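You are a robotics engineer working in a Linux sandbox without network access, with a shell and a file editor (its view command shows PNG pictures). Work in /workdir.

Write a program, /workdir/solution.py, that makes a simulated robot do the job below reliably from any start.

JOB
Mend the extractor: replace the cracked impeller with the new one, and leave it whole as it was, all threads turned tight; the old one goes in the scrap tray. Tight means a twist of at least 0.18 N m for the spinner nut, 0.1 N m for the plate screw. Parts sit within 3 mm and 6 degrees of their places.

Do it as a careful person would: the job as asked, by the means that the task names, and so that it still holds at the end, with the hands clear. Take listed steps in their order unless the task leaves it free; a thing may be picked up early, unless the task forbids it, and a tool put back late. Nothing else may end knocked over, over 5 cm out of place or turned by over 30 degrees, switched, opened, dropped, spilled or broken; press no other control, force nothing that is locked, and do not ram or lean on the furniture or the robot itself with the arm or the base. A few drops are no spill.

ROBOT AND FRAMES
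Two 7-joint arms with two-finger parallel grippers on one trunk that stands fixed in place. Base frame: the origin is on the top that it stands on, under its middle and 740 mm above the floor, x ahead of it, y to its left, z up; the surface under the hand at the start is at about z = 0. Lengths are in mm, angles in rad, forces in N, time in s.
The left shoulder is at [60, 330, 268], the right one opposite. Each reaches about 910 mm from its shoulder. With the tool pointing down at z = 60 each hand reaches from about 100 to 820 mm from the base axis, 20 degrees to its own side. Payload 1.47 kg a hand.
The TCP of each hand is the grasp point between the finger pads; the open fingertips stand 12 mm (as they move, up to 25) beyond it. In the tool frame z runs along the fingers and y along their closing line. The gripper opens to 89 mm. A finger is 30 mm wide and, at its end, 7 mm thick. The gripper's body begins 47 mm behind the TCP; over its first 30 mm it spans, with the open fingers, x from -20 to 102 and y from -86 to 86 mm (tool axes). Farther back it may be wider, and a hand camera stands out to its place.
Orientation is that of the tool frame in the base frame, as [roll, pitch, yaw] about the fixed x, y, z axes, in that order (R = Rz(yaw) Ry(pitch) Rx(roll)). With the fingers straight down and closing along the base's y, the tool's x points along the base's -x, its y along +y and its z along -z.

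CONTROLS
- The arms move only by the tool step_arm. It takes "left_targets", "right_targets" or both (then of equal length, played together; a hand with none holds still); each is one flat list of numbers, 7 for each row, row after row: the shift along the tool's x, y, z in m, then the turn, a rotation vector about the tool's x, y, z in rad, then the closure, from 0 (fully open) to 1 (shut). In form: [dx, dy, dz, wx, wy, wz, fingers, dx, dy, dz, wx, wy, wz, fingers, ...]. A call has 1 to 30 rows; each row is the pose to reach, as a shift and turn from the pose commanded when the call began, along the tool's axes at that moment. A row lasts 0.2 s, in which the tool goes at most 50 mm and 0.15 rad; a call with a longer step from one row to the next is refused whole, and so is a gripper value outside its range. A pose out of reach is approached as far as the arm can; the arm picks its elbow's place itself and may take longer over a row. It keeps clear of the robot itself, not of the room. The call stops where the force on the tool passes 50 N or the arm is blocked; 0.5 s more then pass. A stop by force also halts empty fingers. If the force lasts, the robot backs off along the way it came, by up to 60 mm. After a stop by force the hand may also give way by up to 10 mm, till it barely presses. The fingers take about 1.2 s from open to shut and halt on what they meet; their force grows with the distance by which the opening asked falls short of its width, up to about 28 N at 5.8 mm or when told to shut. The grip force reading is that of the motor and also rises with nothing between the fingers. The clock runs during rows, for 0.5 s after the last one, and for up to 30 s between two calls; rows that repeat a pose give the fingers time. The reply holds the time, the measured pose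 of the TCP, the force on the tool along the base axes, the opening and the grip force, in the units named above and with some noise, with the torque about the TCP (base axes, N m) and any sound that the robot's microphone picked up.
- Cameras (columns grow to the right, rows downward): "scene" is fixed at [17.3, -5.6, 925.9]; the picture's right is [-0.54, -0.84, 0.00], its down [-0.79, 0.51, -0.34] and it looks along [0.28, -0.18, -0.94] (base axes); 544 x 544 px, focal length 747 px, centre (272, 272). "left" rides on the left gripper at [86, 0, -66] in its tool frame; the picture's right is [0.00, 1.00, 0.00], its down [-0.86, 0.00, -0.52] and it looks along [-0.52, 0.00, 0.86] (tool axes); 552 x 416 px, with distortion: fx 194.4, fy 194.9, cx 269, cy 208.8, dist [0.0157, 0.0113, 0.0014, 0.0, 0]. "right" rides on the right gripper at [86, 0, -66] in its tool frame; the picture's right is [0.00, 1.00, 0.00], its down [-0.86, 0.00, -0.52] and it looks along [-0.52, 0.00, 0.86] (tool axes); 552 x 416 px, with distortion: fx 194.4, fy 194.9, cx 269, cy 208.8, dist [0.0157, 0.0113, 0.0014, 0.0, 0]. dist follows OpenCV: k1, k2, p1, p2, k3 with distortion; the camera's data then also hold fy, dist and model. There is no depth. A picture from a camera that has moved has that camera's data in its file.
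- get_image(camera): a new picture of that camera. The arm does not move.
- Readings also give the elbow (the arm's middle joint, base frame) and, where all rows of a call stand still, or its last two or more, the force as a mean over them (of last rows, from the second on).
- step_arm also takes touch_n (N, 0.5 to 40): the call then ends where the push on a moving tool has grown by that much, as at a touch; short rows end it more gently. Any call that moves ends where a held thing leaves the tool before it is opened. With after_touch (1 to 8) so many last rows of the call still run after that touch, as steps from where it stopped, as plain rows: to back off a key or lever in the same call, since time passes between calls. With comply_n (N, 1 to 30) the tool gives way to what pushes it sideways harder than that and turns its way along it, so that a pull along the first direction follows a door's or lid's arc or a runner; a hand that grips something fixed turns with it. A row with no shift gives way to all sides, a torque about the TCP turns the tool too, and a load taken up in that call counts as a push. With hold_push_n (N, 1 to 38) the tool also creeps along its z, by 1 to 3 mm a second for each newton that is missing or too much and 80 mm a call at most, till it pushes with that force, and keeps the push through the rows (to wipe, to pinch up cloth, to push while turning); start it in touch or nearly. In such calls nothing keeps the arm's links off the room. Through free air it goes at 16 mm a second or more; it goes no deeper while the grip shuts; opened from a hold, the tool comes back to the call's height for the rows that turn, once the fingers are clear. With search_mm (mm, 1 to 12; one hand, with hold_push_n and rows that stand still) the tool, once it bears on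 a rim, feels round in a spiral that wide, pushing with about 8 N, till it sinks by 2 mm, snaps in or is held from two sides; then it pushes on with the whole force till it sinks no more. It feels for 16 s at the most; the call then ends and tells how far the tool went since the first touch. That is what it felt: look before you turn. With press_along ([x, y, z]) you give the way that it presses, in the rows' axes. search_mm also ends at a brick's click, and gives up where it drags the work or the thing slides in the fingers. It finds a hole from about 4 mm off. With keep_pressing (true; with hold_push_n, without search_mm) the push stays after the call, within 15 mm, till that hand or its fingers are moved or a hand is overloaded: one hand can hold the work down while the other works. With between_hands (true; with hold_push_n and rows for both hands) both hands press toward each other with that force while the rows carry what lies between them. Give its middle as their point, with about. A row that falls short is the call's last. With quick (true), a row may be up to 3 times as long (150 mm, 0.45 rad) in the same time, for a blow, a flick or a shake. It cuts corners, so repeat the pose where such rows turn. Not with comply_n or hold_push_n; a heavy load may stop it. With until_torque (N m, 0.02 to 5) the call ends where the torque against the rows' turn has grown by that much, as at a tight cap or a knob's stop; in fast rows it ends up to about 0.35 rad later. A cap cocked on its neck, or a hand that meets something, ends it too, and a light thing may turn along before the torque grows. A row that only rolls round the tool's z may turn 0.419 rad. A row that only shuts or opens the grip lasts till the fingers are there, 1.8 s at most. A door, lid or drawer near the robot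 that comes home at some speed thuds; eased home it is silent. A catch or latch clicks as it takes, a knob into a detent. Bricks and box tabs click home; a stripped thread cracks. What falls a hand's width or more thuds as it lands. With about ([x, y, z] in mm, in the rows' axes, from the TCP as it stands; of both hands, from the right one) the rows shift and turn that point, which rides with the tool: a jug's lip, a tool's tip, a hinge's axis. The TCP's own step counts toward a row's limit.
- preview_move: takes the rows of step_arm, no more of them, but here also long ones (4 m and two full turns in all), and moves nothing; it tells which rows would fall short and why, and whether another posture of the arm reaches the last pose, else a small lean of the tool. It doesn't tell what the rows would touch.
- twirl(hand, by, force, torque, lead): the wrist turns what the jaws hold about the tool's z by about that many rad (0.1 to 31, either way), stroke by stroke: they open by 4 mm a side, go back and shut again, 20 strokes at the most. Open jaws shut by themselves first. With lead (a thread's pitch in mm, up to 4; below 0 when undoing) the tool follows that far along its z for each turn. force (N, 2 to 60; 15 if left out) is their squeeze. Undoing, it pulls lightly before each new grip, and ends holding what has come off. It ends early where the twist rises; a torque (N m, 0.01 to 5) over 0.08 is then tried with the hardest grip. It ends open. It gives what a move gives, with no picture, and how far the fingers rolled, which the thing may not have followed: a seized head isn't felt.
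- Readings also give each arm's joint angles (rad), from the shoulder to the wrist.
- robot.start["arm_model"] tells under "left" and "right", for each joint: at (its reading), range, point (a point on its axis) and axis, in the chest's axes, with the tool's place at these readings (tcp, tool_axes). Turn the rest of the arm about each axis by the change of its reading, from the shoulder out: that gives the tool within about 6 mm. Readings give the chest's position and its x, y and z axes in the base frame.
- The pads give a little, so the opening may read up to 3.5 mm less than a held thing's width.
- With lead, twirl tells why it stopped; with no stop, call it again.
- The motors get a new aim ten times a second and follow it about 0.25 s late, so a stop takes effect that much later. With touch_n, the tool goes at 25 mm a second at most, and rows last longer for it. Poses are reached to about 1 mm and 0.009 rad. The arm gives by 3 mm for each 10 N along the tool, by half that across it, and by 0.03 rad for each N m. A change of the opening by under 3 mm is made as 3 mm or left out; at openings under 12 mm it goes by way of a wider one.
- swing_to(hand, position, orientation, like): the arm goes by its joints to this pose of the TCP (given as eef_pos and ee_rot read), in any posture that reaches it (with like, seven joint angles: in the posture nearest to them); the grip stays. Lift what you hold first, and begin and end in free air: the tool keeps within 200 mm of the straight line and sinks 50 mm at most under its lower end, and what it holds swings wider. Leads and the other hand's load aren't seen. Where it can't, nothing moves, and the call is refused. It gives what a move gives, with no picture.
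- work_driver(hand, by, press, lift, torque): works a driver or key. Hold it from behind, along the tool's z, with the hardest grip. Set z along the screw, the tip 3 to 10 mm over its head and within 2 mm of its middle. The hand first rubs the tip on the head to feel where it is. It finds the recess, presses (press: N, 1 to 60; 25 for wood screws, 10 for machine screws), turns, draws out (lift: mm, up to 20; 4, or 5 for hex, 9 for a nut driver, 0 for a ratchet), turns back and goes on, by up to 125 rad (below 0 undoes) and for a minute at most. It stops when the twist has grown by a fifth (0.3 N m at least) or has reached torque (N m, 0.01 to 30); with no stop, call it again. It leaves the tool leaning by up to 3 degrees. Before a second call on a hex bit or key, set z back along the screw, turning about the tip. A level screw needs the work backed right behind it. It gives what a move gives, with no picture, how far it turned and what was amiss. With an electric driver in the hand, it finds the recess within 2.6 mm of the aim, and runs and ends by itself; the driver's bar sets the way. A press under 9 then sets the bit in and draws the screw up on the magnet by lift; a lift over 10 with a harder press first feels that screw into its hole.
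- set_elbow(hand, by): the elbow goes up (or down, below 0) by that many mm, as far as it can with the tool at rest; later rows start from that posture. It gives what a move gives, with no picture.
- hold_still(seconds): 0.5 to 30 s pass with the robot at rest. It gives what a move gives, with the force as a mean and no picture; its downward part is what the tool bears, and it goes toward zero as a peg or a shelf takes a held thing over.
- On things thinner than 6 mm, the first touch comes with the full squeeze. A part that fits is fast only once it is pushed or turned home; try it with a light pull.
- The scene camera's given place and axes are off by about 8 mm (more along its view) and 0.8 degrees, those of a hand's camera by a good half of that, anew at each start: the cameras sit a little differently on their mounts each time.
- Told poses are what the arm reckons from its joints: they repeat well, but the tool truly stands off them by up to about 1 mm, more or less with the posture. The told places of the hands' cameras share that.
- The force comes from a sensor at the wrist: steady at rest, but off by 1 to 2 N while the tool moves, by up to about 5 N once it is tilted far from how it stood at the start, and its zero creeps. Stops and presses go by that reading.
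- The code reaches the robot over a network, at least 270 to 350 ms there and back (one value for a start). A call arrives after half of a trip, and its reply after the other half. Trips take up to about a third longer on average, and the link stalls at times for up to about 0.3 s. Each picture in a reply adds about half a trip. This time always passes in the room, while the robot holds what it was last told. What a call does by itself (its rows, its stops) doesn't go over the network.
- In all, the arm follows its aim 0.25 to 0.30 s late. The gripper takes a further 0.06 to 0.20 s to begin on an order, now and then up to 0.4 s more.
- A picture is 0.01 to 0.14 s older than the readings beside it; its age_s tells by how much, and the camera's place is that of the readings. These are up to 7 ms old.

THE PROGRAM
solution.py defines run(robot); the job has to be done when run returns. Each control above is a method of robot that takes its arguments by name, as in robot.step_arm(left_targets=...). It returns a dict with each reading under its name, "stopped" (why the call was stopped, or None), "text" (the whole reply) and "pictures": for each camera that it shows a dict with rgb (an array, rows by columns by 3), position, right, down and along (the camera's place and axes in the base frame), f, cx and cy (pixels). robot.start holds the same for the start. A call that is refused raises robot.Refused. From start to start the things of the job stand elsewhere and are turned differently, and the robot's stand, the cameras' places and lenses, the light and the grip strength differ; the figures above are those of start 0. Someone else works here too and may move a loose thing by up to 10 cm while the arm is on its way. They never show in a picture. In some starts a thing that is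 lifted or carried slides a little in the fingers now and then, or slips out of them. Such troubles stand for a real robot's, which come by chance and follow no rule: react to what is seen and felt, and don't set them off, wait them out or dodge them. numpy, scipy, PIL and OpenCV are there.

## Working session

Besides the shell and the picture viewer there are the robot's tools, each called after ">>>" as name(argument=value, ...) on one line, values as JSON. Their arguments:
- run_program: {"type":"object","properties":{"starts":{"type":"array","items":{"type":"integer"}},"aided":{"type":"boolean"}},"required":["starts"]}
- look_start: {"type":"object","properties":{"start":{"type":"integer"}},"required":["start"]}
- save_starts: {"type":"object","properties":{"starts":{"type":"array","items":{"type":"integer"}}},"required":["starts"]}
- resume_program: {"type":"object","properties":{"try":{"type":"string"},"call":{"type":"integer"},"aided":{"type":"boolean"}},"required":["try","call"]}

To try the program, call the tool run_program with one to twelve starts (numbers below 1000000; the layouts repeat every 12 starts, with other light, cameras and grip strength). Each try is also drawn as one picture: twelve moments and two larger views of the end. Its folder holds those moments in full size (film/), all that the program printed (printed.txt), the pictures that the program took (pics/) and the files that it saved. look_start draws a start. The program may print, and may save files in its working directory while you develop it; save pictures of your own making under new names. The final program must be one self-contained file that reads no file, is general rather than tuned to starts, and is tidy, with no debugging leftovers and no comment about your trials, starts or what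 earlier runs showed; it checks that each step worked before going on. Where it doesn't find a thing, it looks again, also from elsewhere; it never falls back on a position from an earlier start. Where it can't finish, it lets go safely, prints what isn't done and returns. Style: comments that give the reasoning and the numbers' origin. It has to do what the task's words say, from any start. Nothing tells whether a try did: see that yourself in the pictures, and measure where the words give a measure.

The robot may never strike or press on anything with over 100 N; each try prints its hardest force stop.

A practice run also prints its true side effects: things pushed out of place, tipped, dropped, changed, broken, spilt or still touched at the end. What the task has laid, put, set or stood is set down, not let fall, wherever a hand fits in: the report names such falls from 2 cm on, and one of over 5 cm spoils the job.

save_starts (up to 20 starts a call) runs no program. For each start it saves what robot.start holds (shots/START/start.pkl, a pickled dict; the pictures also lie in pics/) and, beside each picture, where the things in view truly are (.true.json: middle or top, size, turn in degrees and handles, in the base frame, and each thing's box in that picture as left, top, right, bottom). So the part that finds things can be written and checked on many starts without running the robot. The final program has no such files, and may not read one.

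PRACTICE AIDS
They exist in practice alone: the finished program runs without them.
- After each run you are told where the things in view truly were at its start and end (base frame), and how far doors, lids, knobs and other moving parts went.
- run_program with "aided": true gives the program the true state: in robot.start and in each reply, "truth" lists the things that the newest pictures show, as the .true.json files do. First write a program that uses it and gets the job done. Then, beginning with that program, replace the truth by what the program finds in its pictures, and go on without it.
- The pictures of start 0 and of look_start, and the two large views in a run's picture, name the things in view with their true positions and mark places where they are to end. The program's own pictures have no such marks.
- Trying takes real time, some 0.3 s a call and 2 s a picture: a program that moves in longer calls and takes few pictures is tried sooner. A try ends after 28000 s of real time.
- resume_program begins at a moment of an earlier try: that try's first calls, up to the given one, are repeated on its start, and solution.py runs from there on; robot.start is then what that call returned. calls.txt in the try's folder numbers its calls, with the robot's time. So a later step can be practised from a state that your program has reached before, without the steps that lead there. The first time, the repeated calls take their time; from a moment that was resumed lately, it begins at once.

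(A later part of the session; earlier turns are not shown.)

>>> run_program(starts=[48,49,50,51,52,53,54,55,56,57,58,59], aided=true)

```text
start 48: the program ran to its end; ended at 782 s after 390 calls; force stops 0; side effects: none; picture: runs/035_start48/film.png
truly, at the start (base frame, mm): fan housing middle [237.0, -176.0, 31.0], turned -102.0 degrees; new impeller middle [190.0, 25.0, 17.0], turned -106.0 degrees; inlet plate middle [220.0, -173.0, 59.0], turned -102.0 degrees; spinner nut middle [220.0, -173.0, 52.0], turned -102.0 degrees; plate screw middle [233.0, -113.0, 51.0], turned -102.0 degrees; plate screw middle [208.0, -233.0, 51.0], turned -102.0 degrees; fan grille middle [220.0, -173.0, 73.0], turned -102.0 degrees; cracked impeller middle [220.0, -173.0, 29.0], turned -102.0 degrees; scrap tray top [234.0, -389.0, 4.0], turned -109.0 degrees; fan leaflet middle [525.0, -156.0, 133.0], turned -93.0 degrees; scrap tray middle [234.0, -389.0, 15.0], turned -109.0 degrees; screwdriver stand middle [53.0, -524.0, 43.0], turned -121.0 degrees
truly, at the end (base frame, mm): fan housing middle [238.0, -174.0, 31.0], turned -102.0 degrees; new impeller middle [190.0, 25.0, 17.0], turned -106.0 degrees; inlet plate middle [221.0, -171.0, 59.0], turned -102.0 degrees; spinner nut middle [221.0, -171.0, 52.0], turned -102.0 degrees; plate screw middle [234.0, -111.0, 57.0], turned -74.0 degrees; plate screw middle [208.0, -230.0, 57.0], turned -1.0 degrees; fan grille middle [299.0, 180.0, 16.0], turned -32.0 degrees; cracked impeller middle [221.0, -171.0, 29.0], turned -102.0 degrees; scrap tray top [234.0, -389.0, 4.0], turned -109.0 degrees; scrap tray middle [234.0, -389.0, 15.0], turned -109.0 degrees; fan leaflet middle [525.0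, -156.0, 133.0], turned -93.0 degrees; cross screwdriver middle [94.0, -515.0, 114.0], turned -137.0 degrees; screwdriver stand middle [54.0, -526.0, 43.0], turned -122.0 degrees
While undoing the plate screws: a plate screw doesn't come out.
While undoing the plate screws: the driver sticks in its stand.
While taking off the plate: left hand: stopped in row 6 (left hand): the held thing left the tool; the commanded pose is now the measured one.
While freeing the hands: the left hand has no way back to its rest.
== FAILED taking off the plate

start 49: the program ran to its end; ended at 673 s after 317 calls; force stops 0; side effects: none; picture: runs/035_start49/film.png
truly, at the start (base frame, mm): fan housing middle [175.0, -135.0, 31.0], turned -29.0 degrees; new impeller middle [182.0, 126.0, 17.0], turned -155.0 degrees; inlet plate middle [167.0, -150.0, 59.0], turned -29.0 degrees; spinner nut middle [167.0, -150.0, 52.0], turned -29.0 degrees; plate screw middle [220.0, -179.0, 51.0], turned -29.0 degrees; fan grille middle [167.0, -150.0, 73.0], turned -29.0 degrees; cracked impeller middle [167.0, -150.0, 29.0], turned -29.0 degrees; scrap tray top [322.0, -402.0, 4.0], turned -68.0 degrees; fan leaflet middle [492.0, -60.0, 133.0], turned -77.0 degrees; scrap tray middle [322.0, -402.0, 15.0], turned -68.0 degrees; screwdriver stand middle [112.0, -503.0, 43.0], turned -85.0 degrees
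truly, at the end (base frame, mm): fan housing middle [197.0, -115.0, 31.0], turned -29.0 degrees; new impeller middle [182.0, 126.0, 17.0], turned -155.0 degrees; inlet plate middle [340.0, 281.0, 7.0], turned 35.0 degrees; spinner nut middle [342.0, -204.0, 10.0], turned 103.0 degrees; plate screw middle [290.0, 245.0, 9.0], turned -88.0 degrees; fan grille middle [519.0, -541.0, 16.0], turned -25.0 degrees; cracked impeller middle [189.0, -130.0, 29.0], turned -29.0 degrees; scrap tray top [322.0, -402.0, 4.0], turned -68.0 degrees; cross screwdriver middle [132.0, -466.0, 114.0], turned -77.0 degrees; scrap tray middle [322.0, -402.0, 15.0], turned -68.0 degrees; screwdriver stand middle [111.0, -499.0, 43.0], turned -82.0 degrees; fan leaflet middle [492.0, -60.0, 133.0], turned -77.0 degrees
While putting the cracked impeller in the tray: no hand can reach the old impeller.
While putting the cracked impeller in the tray: no hand can reach the old impeller.
While putting the cracked impeller in the tray: no hand can reach the old impeller.
== FAILED putting the cracked impeller in the tray

start 50: the program ran to its end; ended at 1395 s after 631 calls; force stops 0; side effects: none; picture: runs/035_start50/film.png
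truly, at the start (base frame, mm): fan housing middle [193.0, -96.0, 31.0], turned -77.0 degrees; new impeller middle [158.0, 90.0, 17.0], turned -149.0 degrees; inlet plate middle [176.0, -100.0, 59.0], turned -77.0 degrees; fan grille middle [176.0, -100.0, 73.0], turned -77.0 degrees; cracked impeller middle [176.0, -100.0, 29.0], turned -77.0 degrees; scrap tray top [313.0, -310.0, 4.0], turned -108.0 degrees; fan leaflet middle [460.0, 16.0, 133.0], turned -94.0 degrees; scrap tray middle [313.0, -310.0, 15.0], turned -108.0 degrees
truly, at the end (base frame, mm): fan housing middle [191.0, -93.0, 31.0], turned -73.0 degrees; new impeller middle [175.0, -98.0, 29.0], turned -150.0 degrees; inlet plate middle [501.0, -380.0, 7.0], turned -141.0 degrees; spinner nut middle [283.0, 46.0, 10.0], turned 43.0 degrees; plate screw middle [549.0, -343.0, 9.0], turned 50.0 degrees; plate screw middle [454.0, -419.0, 9.0], turned 122.0 degrees; fan grille middle [338.0, 380.0, 16.0], turned 10.0 degrees; cracked impeller middle [311.0, -310.0, 21.0], turned -135.0 degrees; scrap tray top [313.0, -310.0, 4.0], turned -108.0 degrees; cross screwdriver middle [113.0, -427.0, 114.0], turned -83.0 degrees; scrap tray middle [313.0, -310.0, 15.0], turned -108.0 degrees; screwdriver stand middle [87.0, -457.0, 43.0], turned -90.0 degrees
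While tightening the spinner nut: the spinner nut doesn't catch its thread.
While tightening the spinner nut: the spinner nut doesn't catch its thread.
While tightening the spinner nut: the spinner nut doesn't catch its thread.
== FAILED tightening the spinner nut

start 51: the program ran to its end; ended at 828 s after 370 calls; force stops 2, the hardest at 162 N; side effects: xf nut is still touched; picture: runs/035_start51/film.png
truly, at the start (base frame, mm): fan housing middle [184.0, -141.0, 31.0], turned -97.0 degrees; new impeller middle [214.0, 71.0, 17.0], turned 61.0 degrees; inlet plate middle [167.0, -139.0, 59.0], turned -97.0 degrees; spinner nut middle [167.0, -139.0, 52.0], turned -97.0 degrees; fan grille middle [167.0, -139.0, 73.0], turned -97.0 degrees; cracked impeller middle [167.0, -139.0, 29.0], turned -97.0 degrees; scrap tray top [239.0, -436.0, 4.0], turned -75.0 degrees; fan leaflet middle [496.0, -272.0, 133.0], turned -79.0 degrees; scrap tray middle [239.0, -436.0, 15.0], turned -75.0 degrees; cross screwdriver middle [61.0, -460.0, 114.0], turned -66.0 degrees
truly, at the end (base frame, mm): fan housing middle [182.0, -138.0, 31.0], turned -96.0 degrees; new impeller middle [214.0, 71.0, 17.0], turned 61.0 degrees; inlet plate middle [341.0, 278.0, 7.0], turned -145.0 degrees; spinner nut middle [584.0, 95.0, 105.0], turned 80.0 degrees; plate screw middle [291.0, 242.0, 9.0], turned 50.0 degrees; fan grille middle [400.0, 59.0, 16.0], turned 142.0 degrees; cracked impeller middle [165.0, -136.0, 29.0], turned -96.0 degrees; scrap tray top [239.0, -436.0, 4.0], turned -75.0 degrees; fan leaflet middle [496.0, -272.0, 133.0], turned -79.0 degrees; cross screwdriver middle [62.0, -461.0, 114.0], turned -75.0 degrees; scrap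 tray middle [239.0, -436.0, 15.0], turned -75.0 degrees
While taking off the spinner nut: left hand: stopped in row 2 (left hand): the force on the tool passed its limit at 162 N (the readings are from after the stop); the commanded pose is now the measured one.
While freeing the hands: left hand: stopped in row 3 (left hand): the force on the tool passed its limit at 109 N (the readings are from after the stop); the commanded pose is now the measured one.
== FAILED taking off the spinner nut

start 52: the program ran to its end; ended at 773 s after 373 calls; force stops 0; side effects: xf driver stand was pushed out of place; picture: runs/035_start52/film.png
truly, at the start (base frame, mm): fan housing middle [241.0, -50.0, 31.0], turned 51.0 degrees; new impeller middle [10.0, -165.0, 17.0], turned -151.0 degrees; inlet plate middle [255.0, -61.0, 59.0], turned 51.0 degrees; spinner nut middle [255.0, -61.0, 52.0], turned 51.0 degrees; plate screw middle [217.0, -108.0, 51.0], turned 51.0 degrees; plate screw middle [293.0, -13.0, 51.0], turned 51.0 degrees; fan grille middle [255.0, -61.0, 73.0], turned 51.0 degrees; cracked impeller middle [255.0, -61.0, 29.0], turned 51.0 degrees; scrap tray top [126.0, 174.0, 4.0], turned 95.0 degrees; cross screwdriver middle [292.0, 350.0, 114.0], turned 117.0 degrees; scrap tray middle [126.0, 174.0, 15.0], turned 95.0 degrees; screwdriver stand middle [299.0, 389.0, 43.0], turned 122.0 degrees
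truly, at the end (base frame, mm): fan housing middle [272.0, -140.0, 31.0], turned -45.0 degrees; new impeller middle [10.0, -165.0, 17.0], turned -151.0 degrees; inlet plate middle [241.0, 580.0, 7.0], turned 99.0 degrees; spinner nut middle [323.0, 85.0, 10.0], turned 103.0 degrees; plate screw middle [250.0, 519.0, 9.0], turned 37.0 degrees; plate screw middle [232.0, 640.0, 9.0], turned -138.0 degrees; fan grille middle [261.0, -500.0, 16.0], turned -40.0 degrees; cracked impeller middle [260.0, -152.0, 29.0], turned -45.0 degrees; scrap tray top [126.0, 174.0, 4.0], turned 95.0 degrees; cross screwdriver middle [209.0, 404.0, 114.0], turned -120.0 degrees; screwdriver stand middle [239.0, 438.0, 43.0], turned 87.0 degrees; scrap tray middle [126.0, 174.0, 15.0], turned 95.0 degrees
While putting the cracked impeller in the tray: no hand can reach the old impeller.
While putting the cracked impeller in the tray: no hand can reach the old impeller.
While putting the cracked impeller in the tray: no hand can reach the old impeller.
== FAILED putting the cracked impeller in the tray

start 53: the program ran to its end; ended at 615 s after 303 calls; force stops 0; side effects: none; picture: runs/035_start53/film.png
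truly, at the start (base frame, mm): fan housing middle [230.0, -57.0, 31.0], turned -110.0 degrees; new impeller middle [121.0, 131.0, 17.0], turned 90.0 degrees; inlet plate middle [214.0, -51.0, 59.0], turned -110.0 degrees; plate screw middle [235.0, 6.0, 51.0], turned -110.0 degrees; fan grille middle [214.0, -51.0, 73.0], turned -110.0 degrees; cracked impeller middle [214.0, -51.0, 29.0], turned -110.0 degrees; scrap tray top [241.0, -305.0, 4.0], turned -89.0 degrees; fan leaflet middle [483.0, -150.0, 133.0], turned -94.0 degrees; scrap tray middle [241.0, -305.0, 15.0], turned -89.0 degrees; screwdriver stand middle [172.0, -467.0, 43.0], turned -84.0 degrees
truly, at the end (base frame, mm): fan housing middle [230.0, -54.0, 31.0], turned -108.0 degrees; new impeller middle [121.0, 131.0, 17.0], turned 90.0 degrees; inlet plate middle [361.0, -520.0, 7.0], turned -167.0 degrees; spinner nut middle [507.0, -482.0, 10.0], turned -64.0 degrees; plate screw middle [421.0, -507.0, 9.0], turned 51.0 degrees; plate screw middle [302.0, -533.0, 9.0], turned 48.0 degrees; fan grille middle [299.0, 220.0, 16.0], turned -24.0 degrees; cracked impeller middle [213.0, -49.0, 29.0], turned -108.0 degrees; scrap tray top [241.0, -305.0, 4.0], turned -89.0 degrees; cross screwdriver middle [196.0, -436.0, 114.0], turned -101.0 degrees; scrap tray middle [241.0, -305.0, 15.0], turned -89.0 degrees; fan leaflet middle [483.0, -150.0, 133.0], turned -94.0 degrees; screwdriver stand middle [171.0, -467.0, 43.0], turned -84.0 degrees
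While putting the cracked impeller in the tray: no hand can reach the old impeller.
While putting the cracked impeller in the tray: no hand can reach the old impeller.
While putting the cracked impeller in the tray: no hand can reach the old impeller.
== FAILED putting the cracked impeller in the tray

start 54: the program ran to its end; ended at 630 s after 305 calls; force stops 0; side effects: xf driver stand tipped; xf driver stand was pushed out of place; picture: runs/035_start54/film.png
truly, at the start (base frame, mm): fan housing middle [185.0, -31.0, 31.0], turned -36.0 degrees; inlet plate middle [175.0, -45.0, 59.0], turned -36.0 degrees; spinner nut middle [175.0, -45.0, 52.0], turned -36.0 degrees; fan grille middle [175.0, -45.0, 73.0], turned -36.0 degrees; cracked impeller middle [175.0, -45.0, 29.0], turned -36.0 degrees; scrap tray top [270.0, -271.0, 4.0], turned -83.0 degrees; cross screwdriver middle [198.0, -421.0, 114.0], turned -98.0 degrees; fan leaflet middle [495.0, -136.0, 133.0], turned -89.0 degrees; screwdriver stand middle [170.0, -449.0, 43.0], turned -93.0 degrees; scrap tray middle [270.0, -271.0, 15.0], turned -83.0 degrees
truly, at the end (base frame, mm): fan housing middle [184.0, -32.0, 31.0], turned -35.0 degrees; new impeller middle [210.0, 236.0, 17.0], turned -102.0 degrees; inlet plate middle [501.0, -621.0, 7.0], turned -78.0 degrees; spinner nut middle [202.0, 126.0, 10.0], turned 141.0 degrees; plate screw middle [488.0, -561.0, 9.0], turned 172.0 degrees; plate screw middle [513.0, -681.0, 9.0], turned 147.0 degrees; fan grille middle [340.0, -500.0, 16.0], turned 149.0 degrees; cracked impeller middle [174.0, -46.0, 29.0], turned -35.0 degrees; scrap tray top [271.0, -269.0, 4.0], turned -83.0 degrees; screwdriver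 stand middle [164.0, -364.0, 54.0], turned 97.0 degrees; scrap tray middle [271.0, -269.0, 15.0], turned -83.0 degrees; cross screwdriver middle [182.0, -291.0, 22.0], turned -87.0 degrees; fan leaflet middle [495.0, -136.0, 133.0], turned -89.0 degrees
While putting the cracked impeller in the tray: no hand can reach the old impeller.
While putting the cracked impeller in the tray: no hand can reach the old impeller.
While putting the cracked impeller in the tray: no hand can reach the old impeller.
== FAILED putting the cracked impeller in the tray

start 55: the program ran to its end; ended at 1187 s after 608 calls; force stops 0; side effects: xf plate is still touched; picture: runs/035_start55/film.png
truly, at the start (base frame, mm): fan housing middle [85.0, 158.0, 31.0], turned -96.0 degrees; new impeller middle [265.0, 260.0, 17.0], turned -82.0 degrees; inlet plate middle [67.0, 160.0, 59.0], turned -96.0 degrees; fan grille middle [67.0, 160.0, 73.0], turned -96.0 degrees; cracked impeller middle [67.0, 160.0, 29.0], turned -96.0 degrees; scrap tray top [276.0, -66.0, 4.0], turned -104.0 degrees; fan leaflet middle [486.0, 38.0, 133.0], turned -94.0 degrees; scrap tray middle [276.0, -66.0, 15.0], turned -104.0 degrees; cross screwdriver middle [58.0, -108.0, 114.0], turned -57.0 degrees
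truly, at the end (base frame, mm): fan housing middle [149.0, 154.0, 31.0], turned -57.0 degrees; new impeller middle [265.0, 260.0, 17.0], turned -82.0 degrees; inlet plate middle [135.0, 145.0, 130.0], turned -57.0 degrees; plate screw middle [102.0, 196.0, 121.0], turned -107.0 degrees; plate screw middle [168.0, 94.0, 121.0], turned 100.0 degrees; fan grille middle [353.0, -319.0, 16.0], turned 2.0 degrees; cracked impeller middle [135.0, 144.0, 29.0], turned -57.0 degrees; cross screwdriver middle [57.0, -106.0, 114.0], turned -57.0 degrees; scrap tray middle [276.0, -66.0, 15.0], turned -104.0 degrees; screwdriver stand middle [54.0, -147.0, 43.0], turned -51.0 degrees; fan leaflet middle [486.0, 38.0, 133.0], turned -94.0 degrees
While undoing the plate screws: a plate screw doesn't come out.
While taking off the plate: there is no free spot for the plate.
While freeing the hands: there is no free spot for the plate.
== FAILED taking off the plate

start 56: the program ran to its end; ended at 643 s after 305 calls; force stops 0; side effects: none; picture: runs/035_start56/film.png
truly, at the start (base frame, mm): fan housing middle [204.0, -123.0, 31.0], turned -44.0 degrees; new impeller middle [289.0, 82.0, 17.0], turned 147.0 degrees; inlet plate middle [192.0, -135.0, 59.0], turned -44.0 degrees; spinner nut middle [192.0, -135.0, 52.0], turned -44.0 degrees; plate screw middle [235.0, -178.0, 51.0], turned -44.0 degrees; fan grille middle [192.0, -135.0, 73.0], turned -44.0 degrees; cracked impeller middle [192.0, -135.0, 29.0], turned -44.0 degrees; scrap tray top [233.0, -438.0, 4.0], turned -102.0 degrees; fan leaflet middle [504.0, -171.0, 133.0], turned -93.0 degrees; scrap tray middle [233.0, -438.0, 15.0], turned -102.0 degrees
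truly, at the end (base frame, mm): fan housing middle [204.0, -123.0, 31.0], turned -45.0 degrees; new impeller middle [289.0, 82.0, 17.0], turned 147.0 degrees; inlet plate middle [441.0, 178.0, 7.0], turned 23.0 degrees; spinner nut middle [346.0, 299.0, 10.0], turned 159.0 degrees; plate screw middle [385.0, 154.0, 9.0], turned -90.0 degrees; fan grille middle [420.0, -541.0, 16.0], turned 150.0 degrees; cracked impeller middle [192.0, -135.0, 29.0], turned -45.0 degrees; scrap tray top [233.0, -438.0, 4.0], turned -102.0 degrees; fan leaflet middle [504.0, -171.0, 133.0], turned -93.0 degrees; scrap tray middle [233.0, -438.0, 15.0], turned -102.0 degrees; cross screwdriver middle [41.0, -505.0, 114.0], turned -73.0 degrees
While putting the cracked impeller in the tray: no hand can reach the old impeller.
While putting the cracked impeller in the tray: no hand can reach the old impeller.
While putting the cracked impeller in the tray: no hand can reach the old impeller.
== FAILED putting the cracked impeller in the tray

start 57: the program ran to its end; ended at 489 s after 250 calls; force stops 0; side effects: none; picture: runs/035_start57/film.png
truly, at the start (base frame, mm): fan housing middle [191.0, 111.0, 31.0], turned -97.0 degrees; new impeller middle [216.0, 406.0, 17.0], turned -167.0 degrees; inlet plate middle [174.0, 113.0, 59.0], turned -97.0 degrees; spinner nut middle [174.0, 113.0, 52.0], turned -97.0 degrees; fan grille middle [174.0, 113.0, 73.0], turned -97.0 degrees; cracked impeller middle [174.0, 113.0, 29.0], turned -97.0 degrees; scrap tray top [246.0, -119.0, 4.0], turned -90.0 degrees; fan leaflet middle [472.0, 102.0, 133.0], turned -99.0 degrees; cross screwdriver middle [133.0, -106.0, 114.0], turned -97.0 degrees; scrap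 tray middle [246.0, -119.0, 15.0], turned -90.0 degrees
truly, at the end (base frame, mm): fan housing middle [189.0, 106.0, 31.0], turned -97.0 degrees; new impeller middle [216.0, 406.0, 17.0], turned -167.0 degrees; inlet plate middle [172.0, 109.0, 59.0], turned -97.0 degrees; spinner nut middle [172.0, 109.0, 52.0], turned -97.0 degrees; plate screw middle [179.0, 169.0, 57.0], turned -101.0 degrees; plate screw middle [164.0, 48.0, 57.0], turned -118.0 degrees; fan grille middle [400.0, -301.0, 16.0], turned -175.0 degrees; cracked impeller middle [172.0, 109.0, 29.0], turned -97.0 degrees; scrap tray top [246.0, -119.0, 4.0], turned -90.0 degrees; cross screwdriver middle [132.0, -104.0, 114.0], turned -83.0 degrees; fan leaflet middle [472.0, 102.0, 133.0], turned -99.0 degrees; scrap tray middle [246.0, -119.0, 15.0], turned -90.0 degrees
While taking off the plate: the plate doesn't come free.
While taking off the plate: the plate doesn't come free.
While taking off the plate: the plate doesn't come free.
== FAILED taking off the plate

start 58: the program ran to its end; ended at 167 s after 89 calls; force stops 0; side effects: none; picture: runs/035_start58/film.png
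truly, at the start (base frame, mm): fan housing middle [89.0, -154.0, 31.0], turned -87.0 degrees; new impeller middle [133.0, 2.0, 17.0], turned 165.0 degrees; inlet plate middle [72.0, -155.0, 59.0], turned -87.0 degrees; fan grille middle [72.0, -155.0, 73.0], turned -87.0 degrees; scrap tray top [227.0, -358.0, 4.0], turned -82.0 degrees; fan leaflet middle [437.0, -250.0, 133.0], turned -85.0 degrees; scrap tray middle [227.0, -358.0, 15.0], turned -82.0 degrees
truly, at the end (base frame, mm): fan housing middle [148.0, -154.0, 31.0], turned -87.0 degrees; new impeller middle [133.0, 2.0, 17.0], turned 165.0 degrees; inlet plate middle [131.0, -155.0, 59.0], turned -87.0 degrees; spinner nut middle [131.0, -155.0, 52.0], turned -87.0 degrees; plate screw middle [128.0, -94.0, 51.0], turned -87.0 degrees; plate screw middle [134.0, -216.0, 51.0], turned -87.0 degrees; fan grille middle [300.0, 101.0, 16.0], turned 136.0 degrees; cracked impeller middle [131.0, -155.0, 29.0], turned -87.0 degrees; scrap tray top [227.0, -358.0, 4.0], turned -82.0 degrees; fan leaflet middle [437.0, -250.0, 133.0], turned -85.0 degrees; scrap tray middle [227.0, -358.0, 15.0], turned -82.0 degrees
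While undoing the plate screws: no hand can reach the driver.
While undoing the plate screws: no hand can reach the driver.
While undoing the plate screws: no hand can reach the driver.
== FAILED undoing the plate screws

start 59: the program ran to its end; ended at 587 s after 287 calls; force stops 0; side effects: xf plate is still touched; picture: runs/035_start59/film.png
truly, at the start (base frame, mm): fan housing middle [231.0, -185.0, 31.0], turned -87.0 degrees; new impeller middle [176.0, 11.0, 17.0], turned 114.0 degrees; inlet plate middle [214.0, -186.0, 59.0], turned -87.0 degrees; spinner nut middle [214.0, -186.0, 52.0], turned -87.0 degrees; plate screw middle [211.0, -125.0, 51.0], turned -87.0 degrees; plate screw middle [218.0, -247.0, 51.0], turned -87.0 degrees; fan grille middle [214.0, -186.0, 73.0], turned -87.0 degrees; cracked impeller middle [214.0, -186.0, 29.0], turned -87.0 degrees; scrap tray top [271.0, -408.0, 4.0], turned -91.0 degrees; fan leaflet middle [497.0, -119.0, 133.0], turned -84.0 degrees; scrap tray middle [271.0, -408.0, 15.0], turned -91.0 degrees; screwdriver stand middle [98.0, -518.0, 43.0], turned -82.0 degrees
truly, at the end (base frame, mm): fan housing middle [153.0, -150.0, 31.0], turned -169.0 degrees; new impeller middle [85.0, 44.0, 17.0], turned 104.0 degrees; inlet plate middle [148.0, -134.0, 130.0], turned -169.0 degrees; spinner nut middle [150.0, -133.0, 52.0], turned -168.0 degrees; plate screw middle [209.0, -122.0, 122.0], turned -82.0 degrees; plate screw middle [89.0, -146.0, 122.0], turned 85.0 degrees; fan grille middle [340.0, 218.0, 16.0], turned -21.0 degrees; cracked impeller middle [150.0, -133.0, 29.0], turned -169.0 degrees; scrap tray top [271.0, -408.0, 4.0], turned -91.0 degrees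; scrap tray middle [271.0, -408.0, 15.0], turned -91.0 degrees; fan leaflet middle [497.0, -119.0, 133.0], turned -84.0 degrees; cross screwdriver middle [119.0, -484.0, 114.0], turned -73.0 degrees; screwdriver stand middle [98.0, -518.0, 43.0], turned -82.0 degrees
While taking off the plate: there is no free spot for the plate.
While freeing the hands: there is no free spot for the plate.
== FAILED taking off the plate
```

```bash
cd /workdir; tail -14 runs/035_start51/log.txt | cut -c1-200; grep easel runs/035_start51/log.txt | cut -c1-150
```

```text
      screws [([391.0, 313.0, 9.0], [0.0, 18.0], 0), ([291.0, 242.0, 9.0], [0.0, 18.0], 0)]
    fit[29] nut x1 (573.6 101.3 70.8 y-24.1 l-4.7,2.0) share 0.78 moved 7.1 err [-5.19  2.7 ] dyaw 0.0 true z [75.0, 96.0] tilt 1
    fit[29] nut x1 (572.7 101.9 69.8 y-24.1 l-3.8,1.6) share 0.89 moved 5.6 err [-5.96  3.22] dyaw 0.0 true z [75.0, 96.0] tilt 1
    fit[29] nut x1 (584.0 96.8 75.6 y-24.1 l-1.0,0.4) share 0.00 moved 0.0 err [ 5.83 -2.18] dyaw 0.0 true z [75.0, 96.0] tilt 1
  #329 t817 l park n2  (578.9 96.4 88.2 y-24.9 l-2.8,0.8) F[-7.3  2.2 -1.7] Mz0.02 w27.3 row 2 (left hand): the force on the tool passed its limit at 162 
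While taking off the spinner nut: left hand: stopped in row 2 (left hand): the force on the tool passed its limit at 162 N (the readings are from after the stop); the commanded pose is now the measure
  #330 t818 l free_hands n1  (580.6 95.8 91.5 y-24.9 l-2.6,0.8) F[-2.4  1.1 -1.4] Mz0.00 w27.3  
  #331 t820 r free_hands n1  (299.5 -329.8 389.5 y25.8 l-0.3,0.1) F[ 0.4  0.5 -0.2] Mz0.01 w54.9  
  #332 t822 l free_hands n6 t5 (580.8 95.2 104.1 y-25.0 l-2.6,0.8) F[-4.5  0.9 -0.6] Mz-0.07 w27.3  
  #333 t824 l lift n10 t7 (580.8 95.0 127.5 y-24.9 l-2.6,0.8) F[-2.5  0.6 -2.3] Mz-0.04 w27.3  
  #334 t826 l lift n1  (581.0 95.0 128.4 y-25.0 l-2.6,0.8) F[-2.3  0.1 -1.6] Mz-0.09 w27.3  
  #336 t828 l travel n3  (583.5 94.8 124.4 y-24.3 l-4.6,1.2) F[-0.3  0.2 -0.4] Mz0.01 w27.3 row 3 (left hand): the force on the tool passed its limit at 109 
While freeing the hands: left hand: stopped in row 3 (left hand): the force on the tool passed its limit at 109 N (the readings are from after the stop); the commanded pose is now the measured one.
== FAILED taking off the spinner nut
   easel [ 400.  -290.     0.     0.2    0.     0. ] sides (np.float64(-760.0), np.float64(485.0)) fan (166.8 -137.4 0.0 y263.3 l0.0,0.0) mounts [arra
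```

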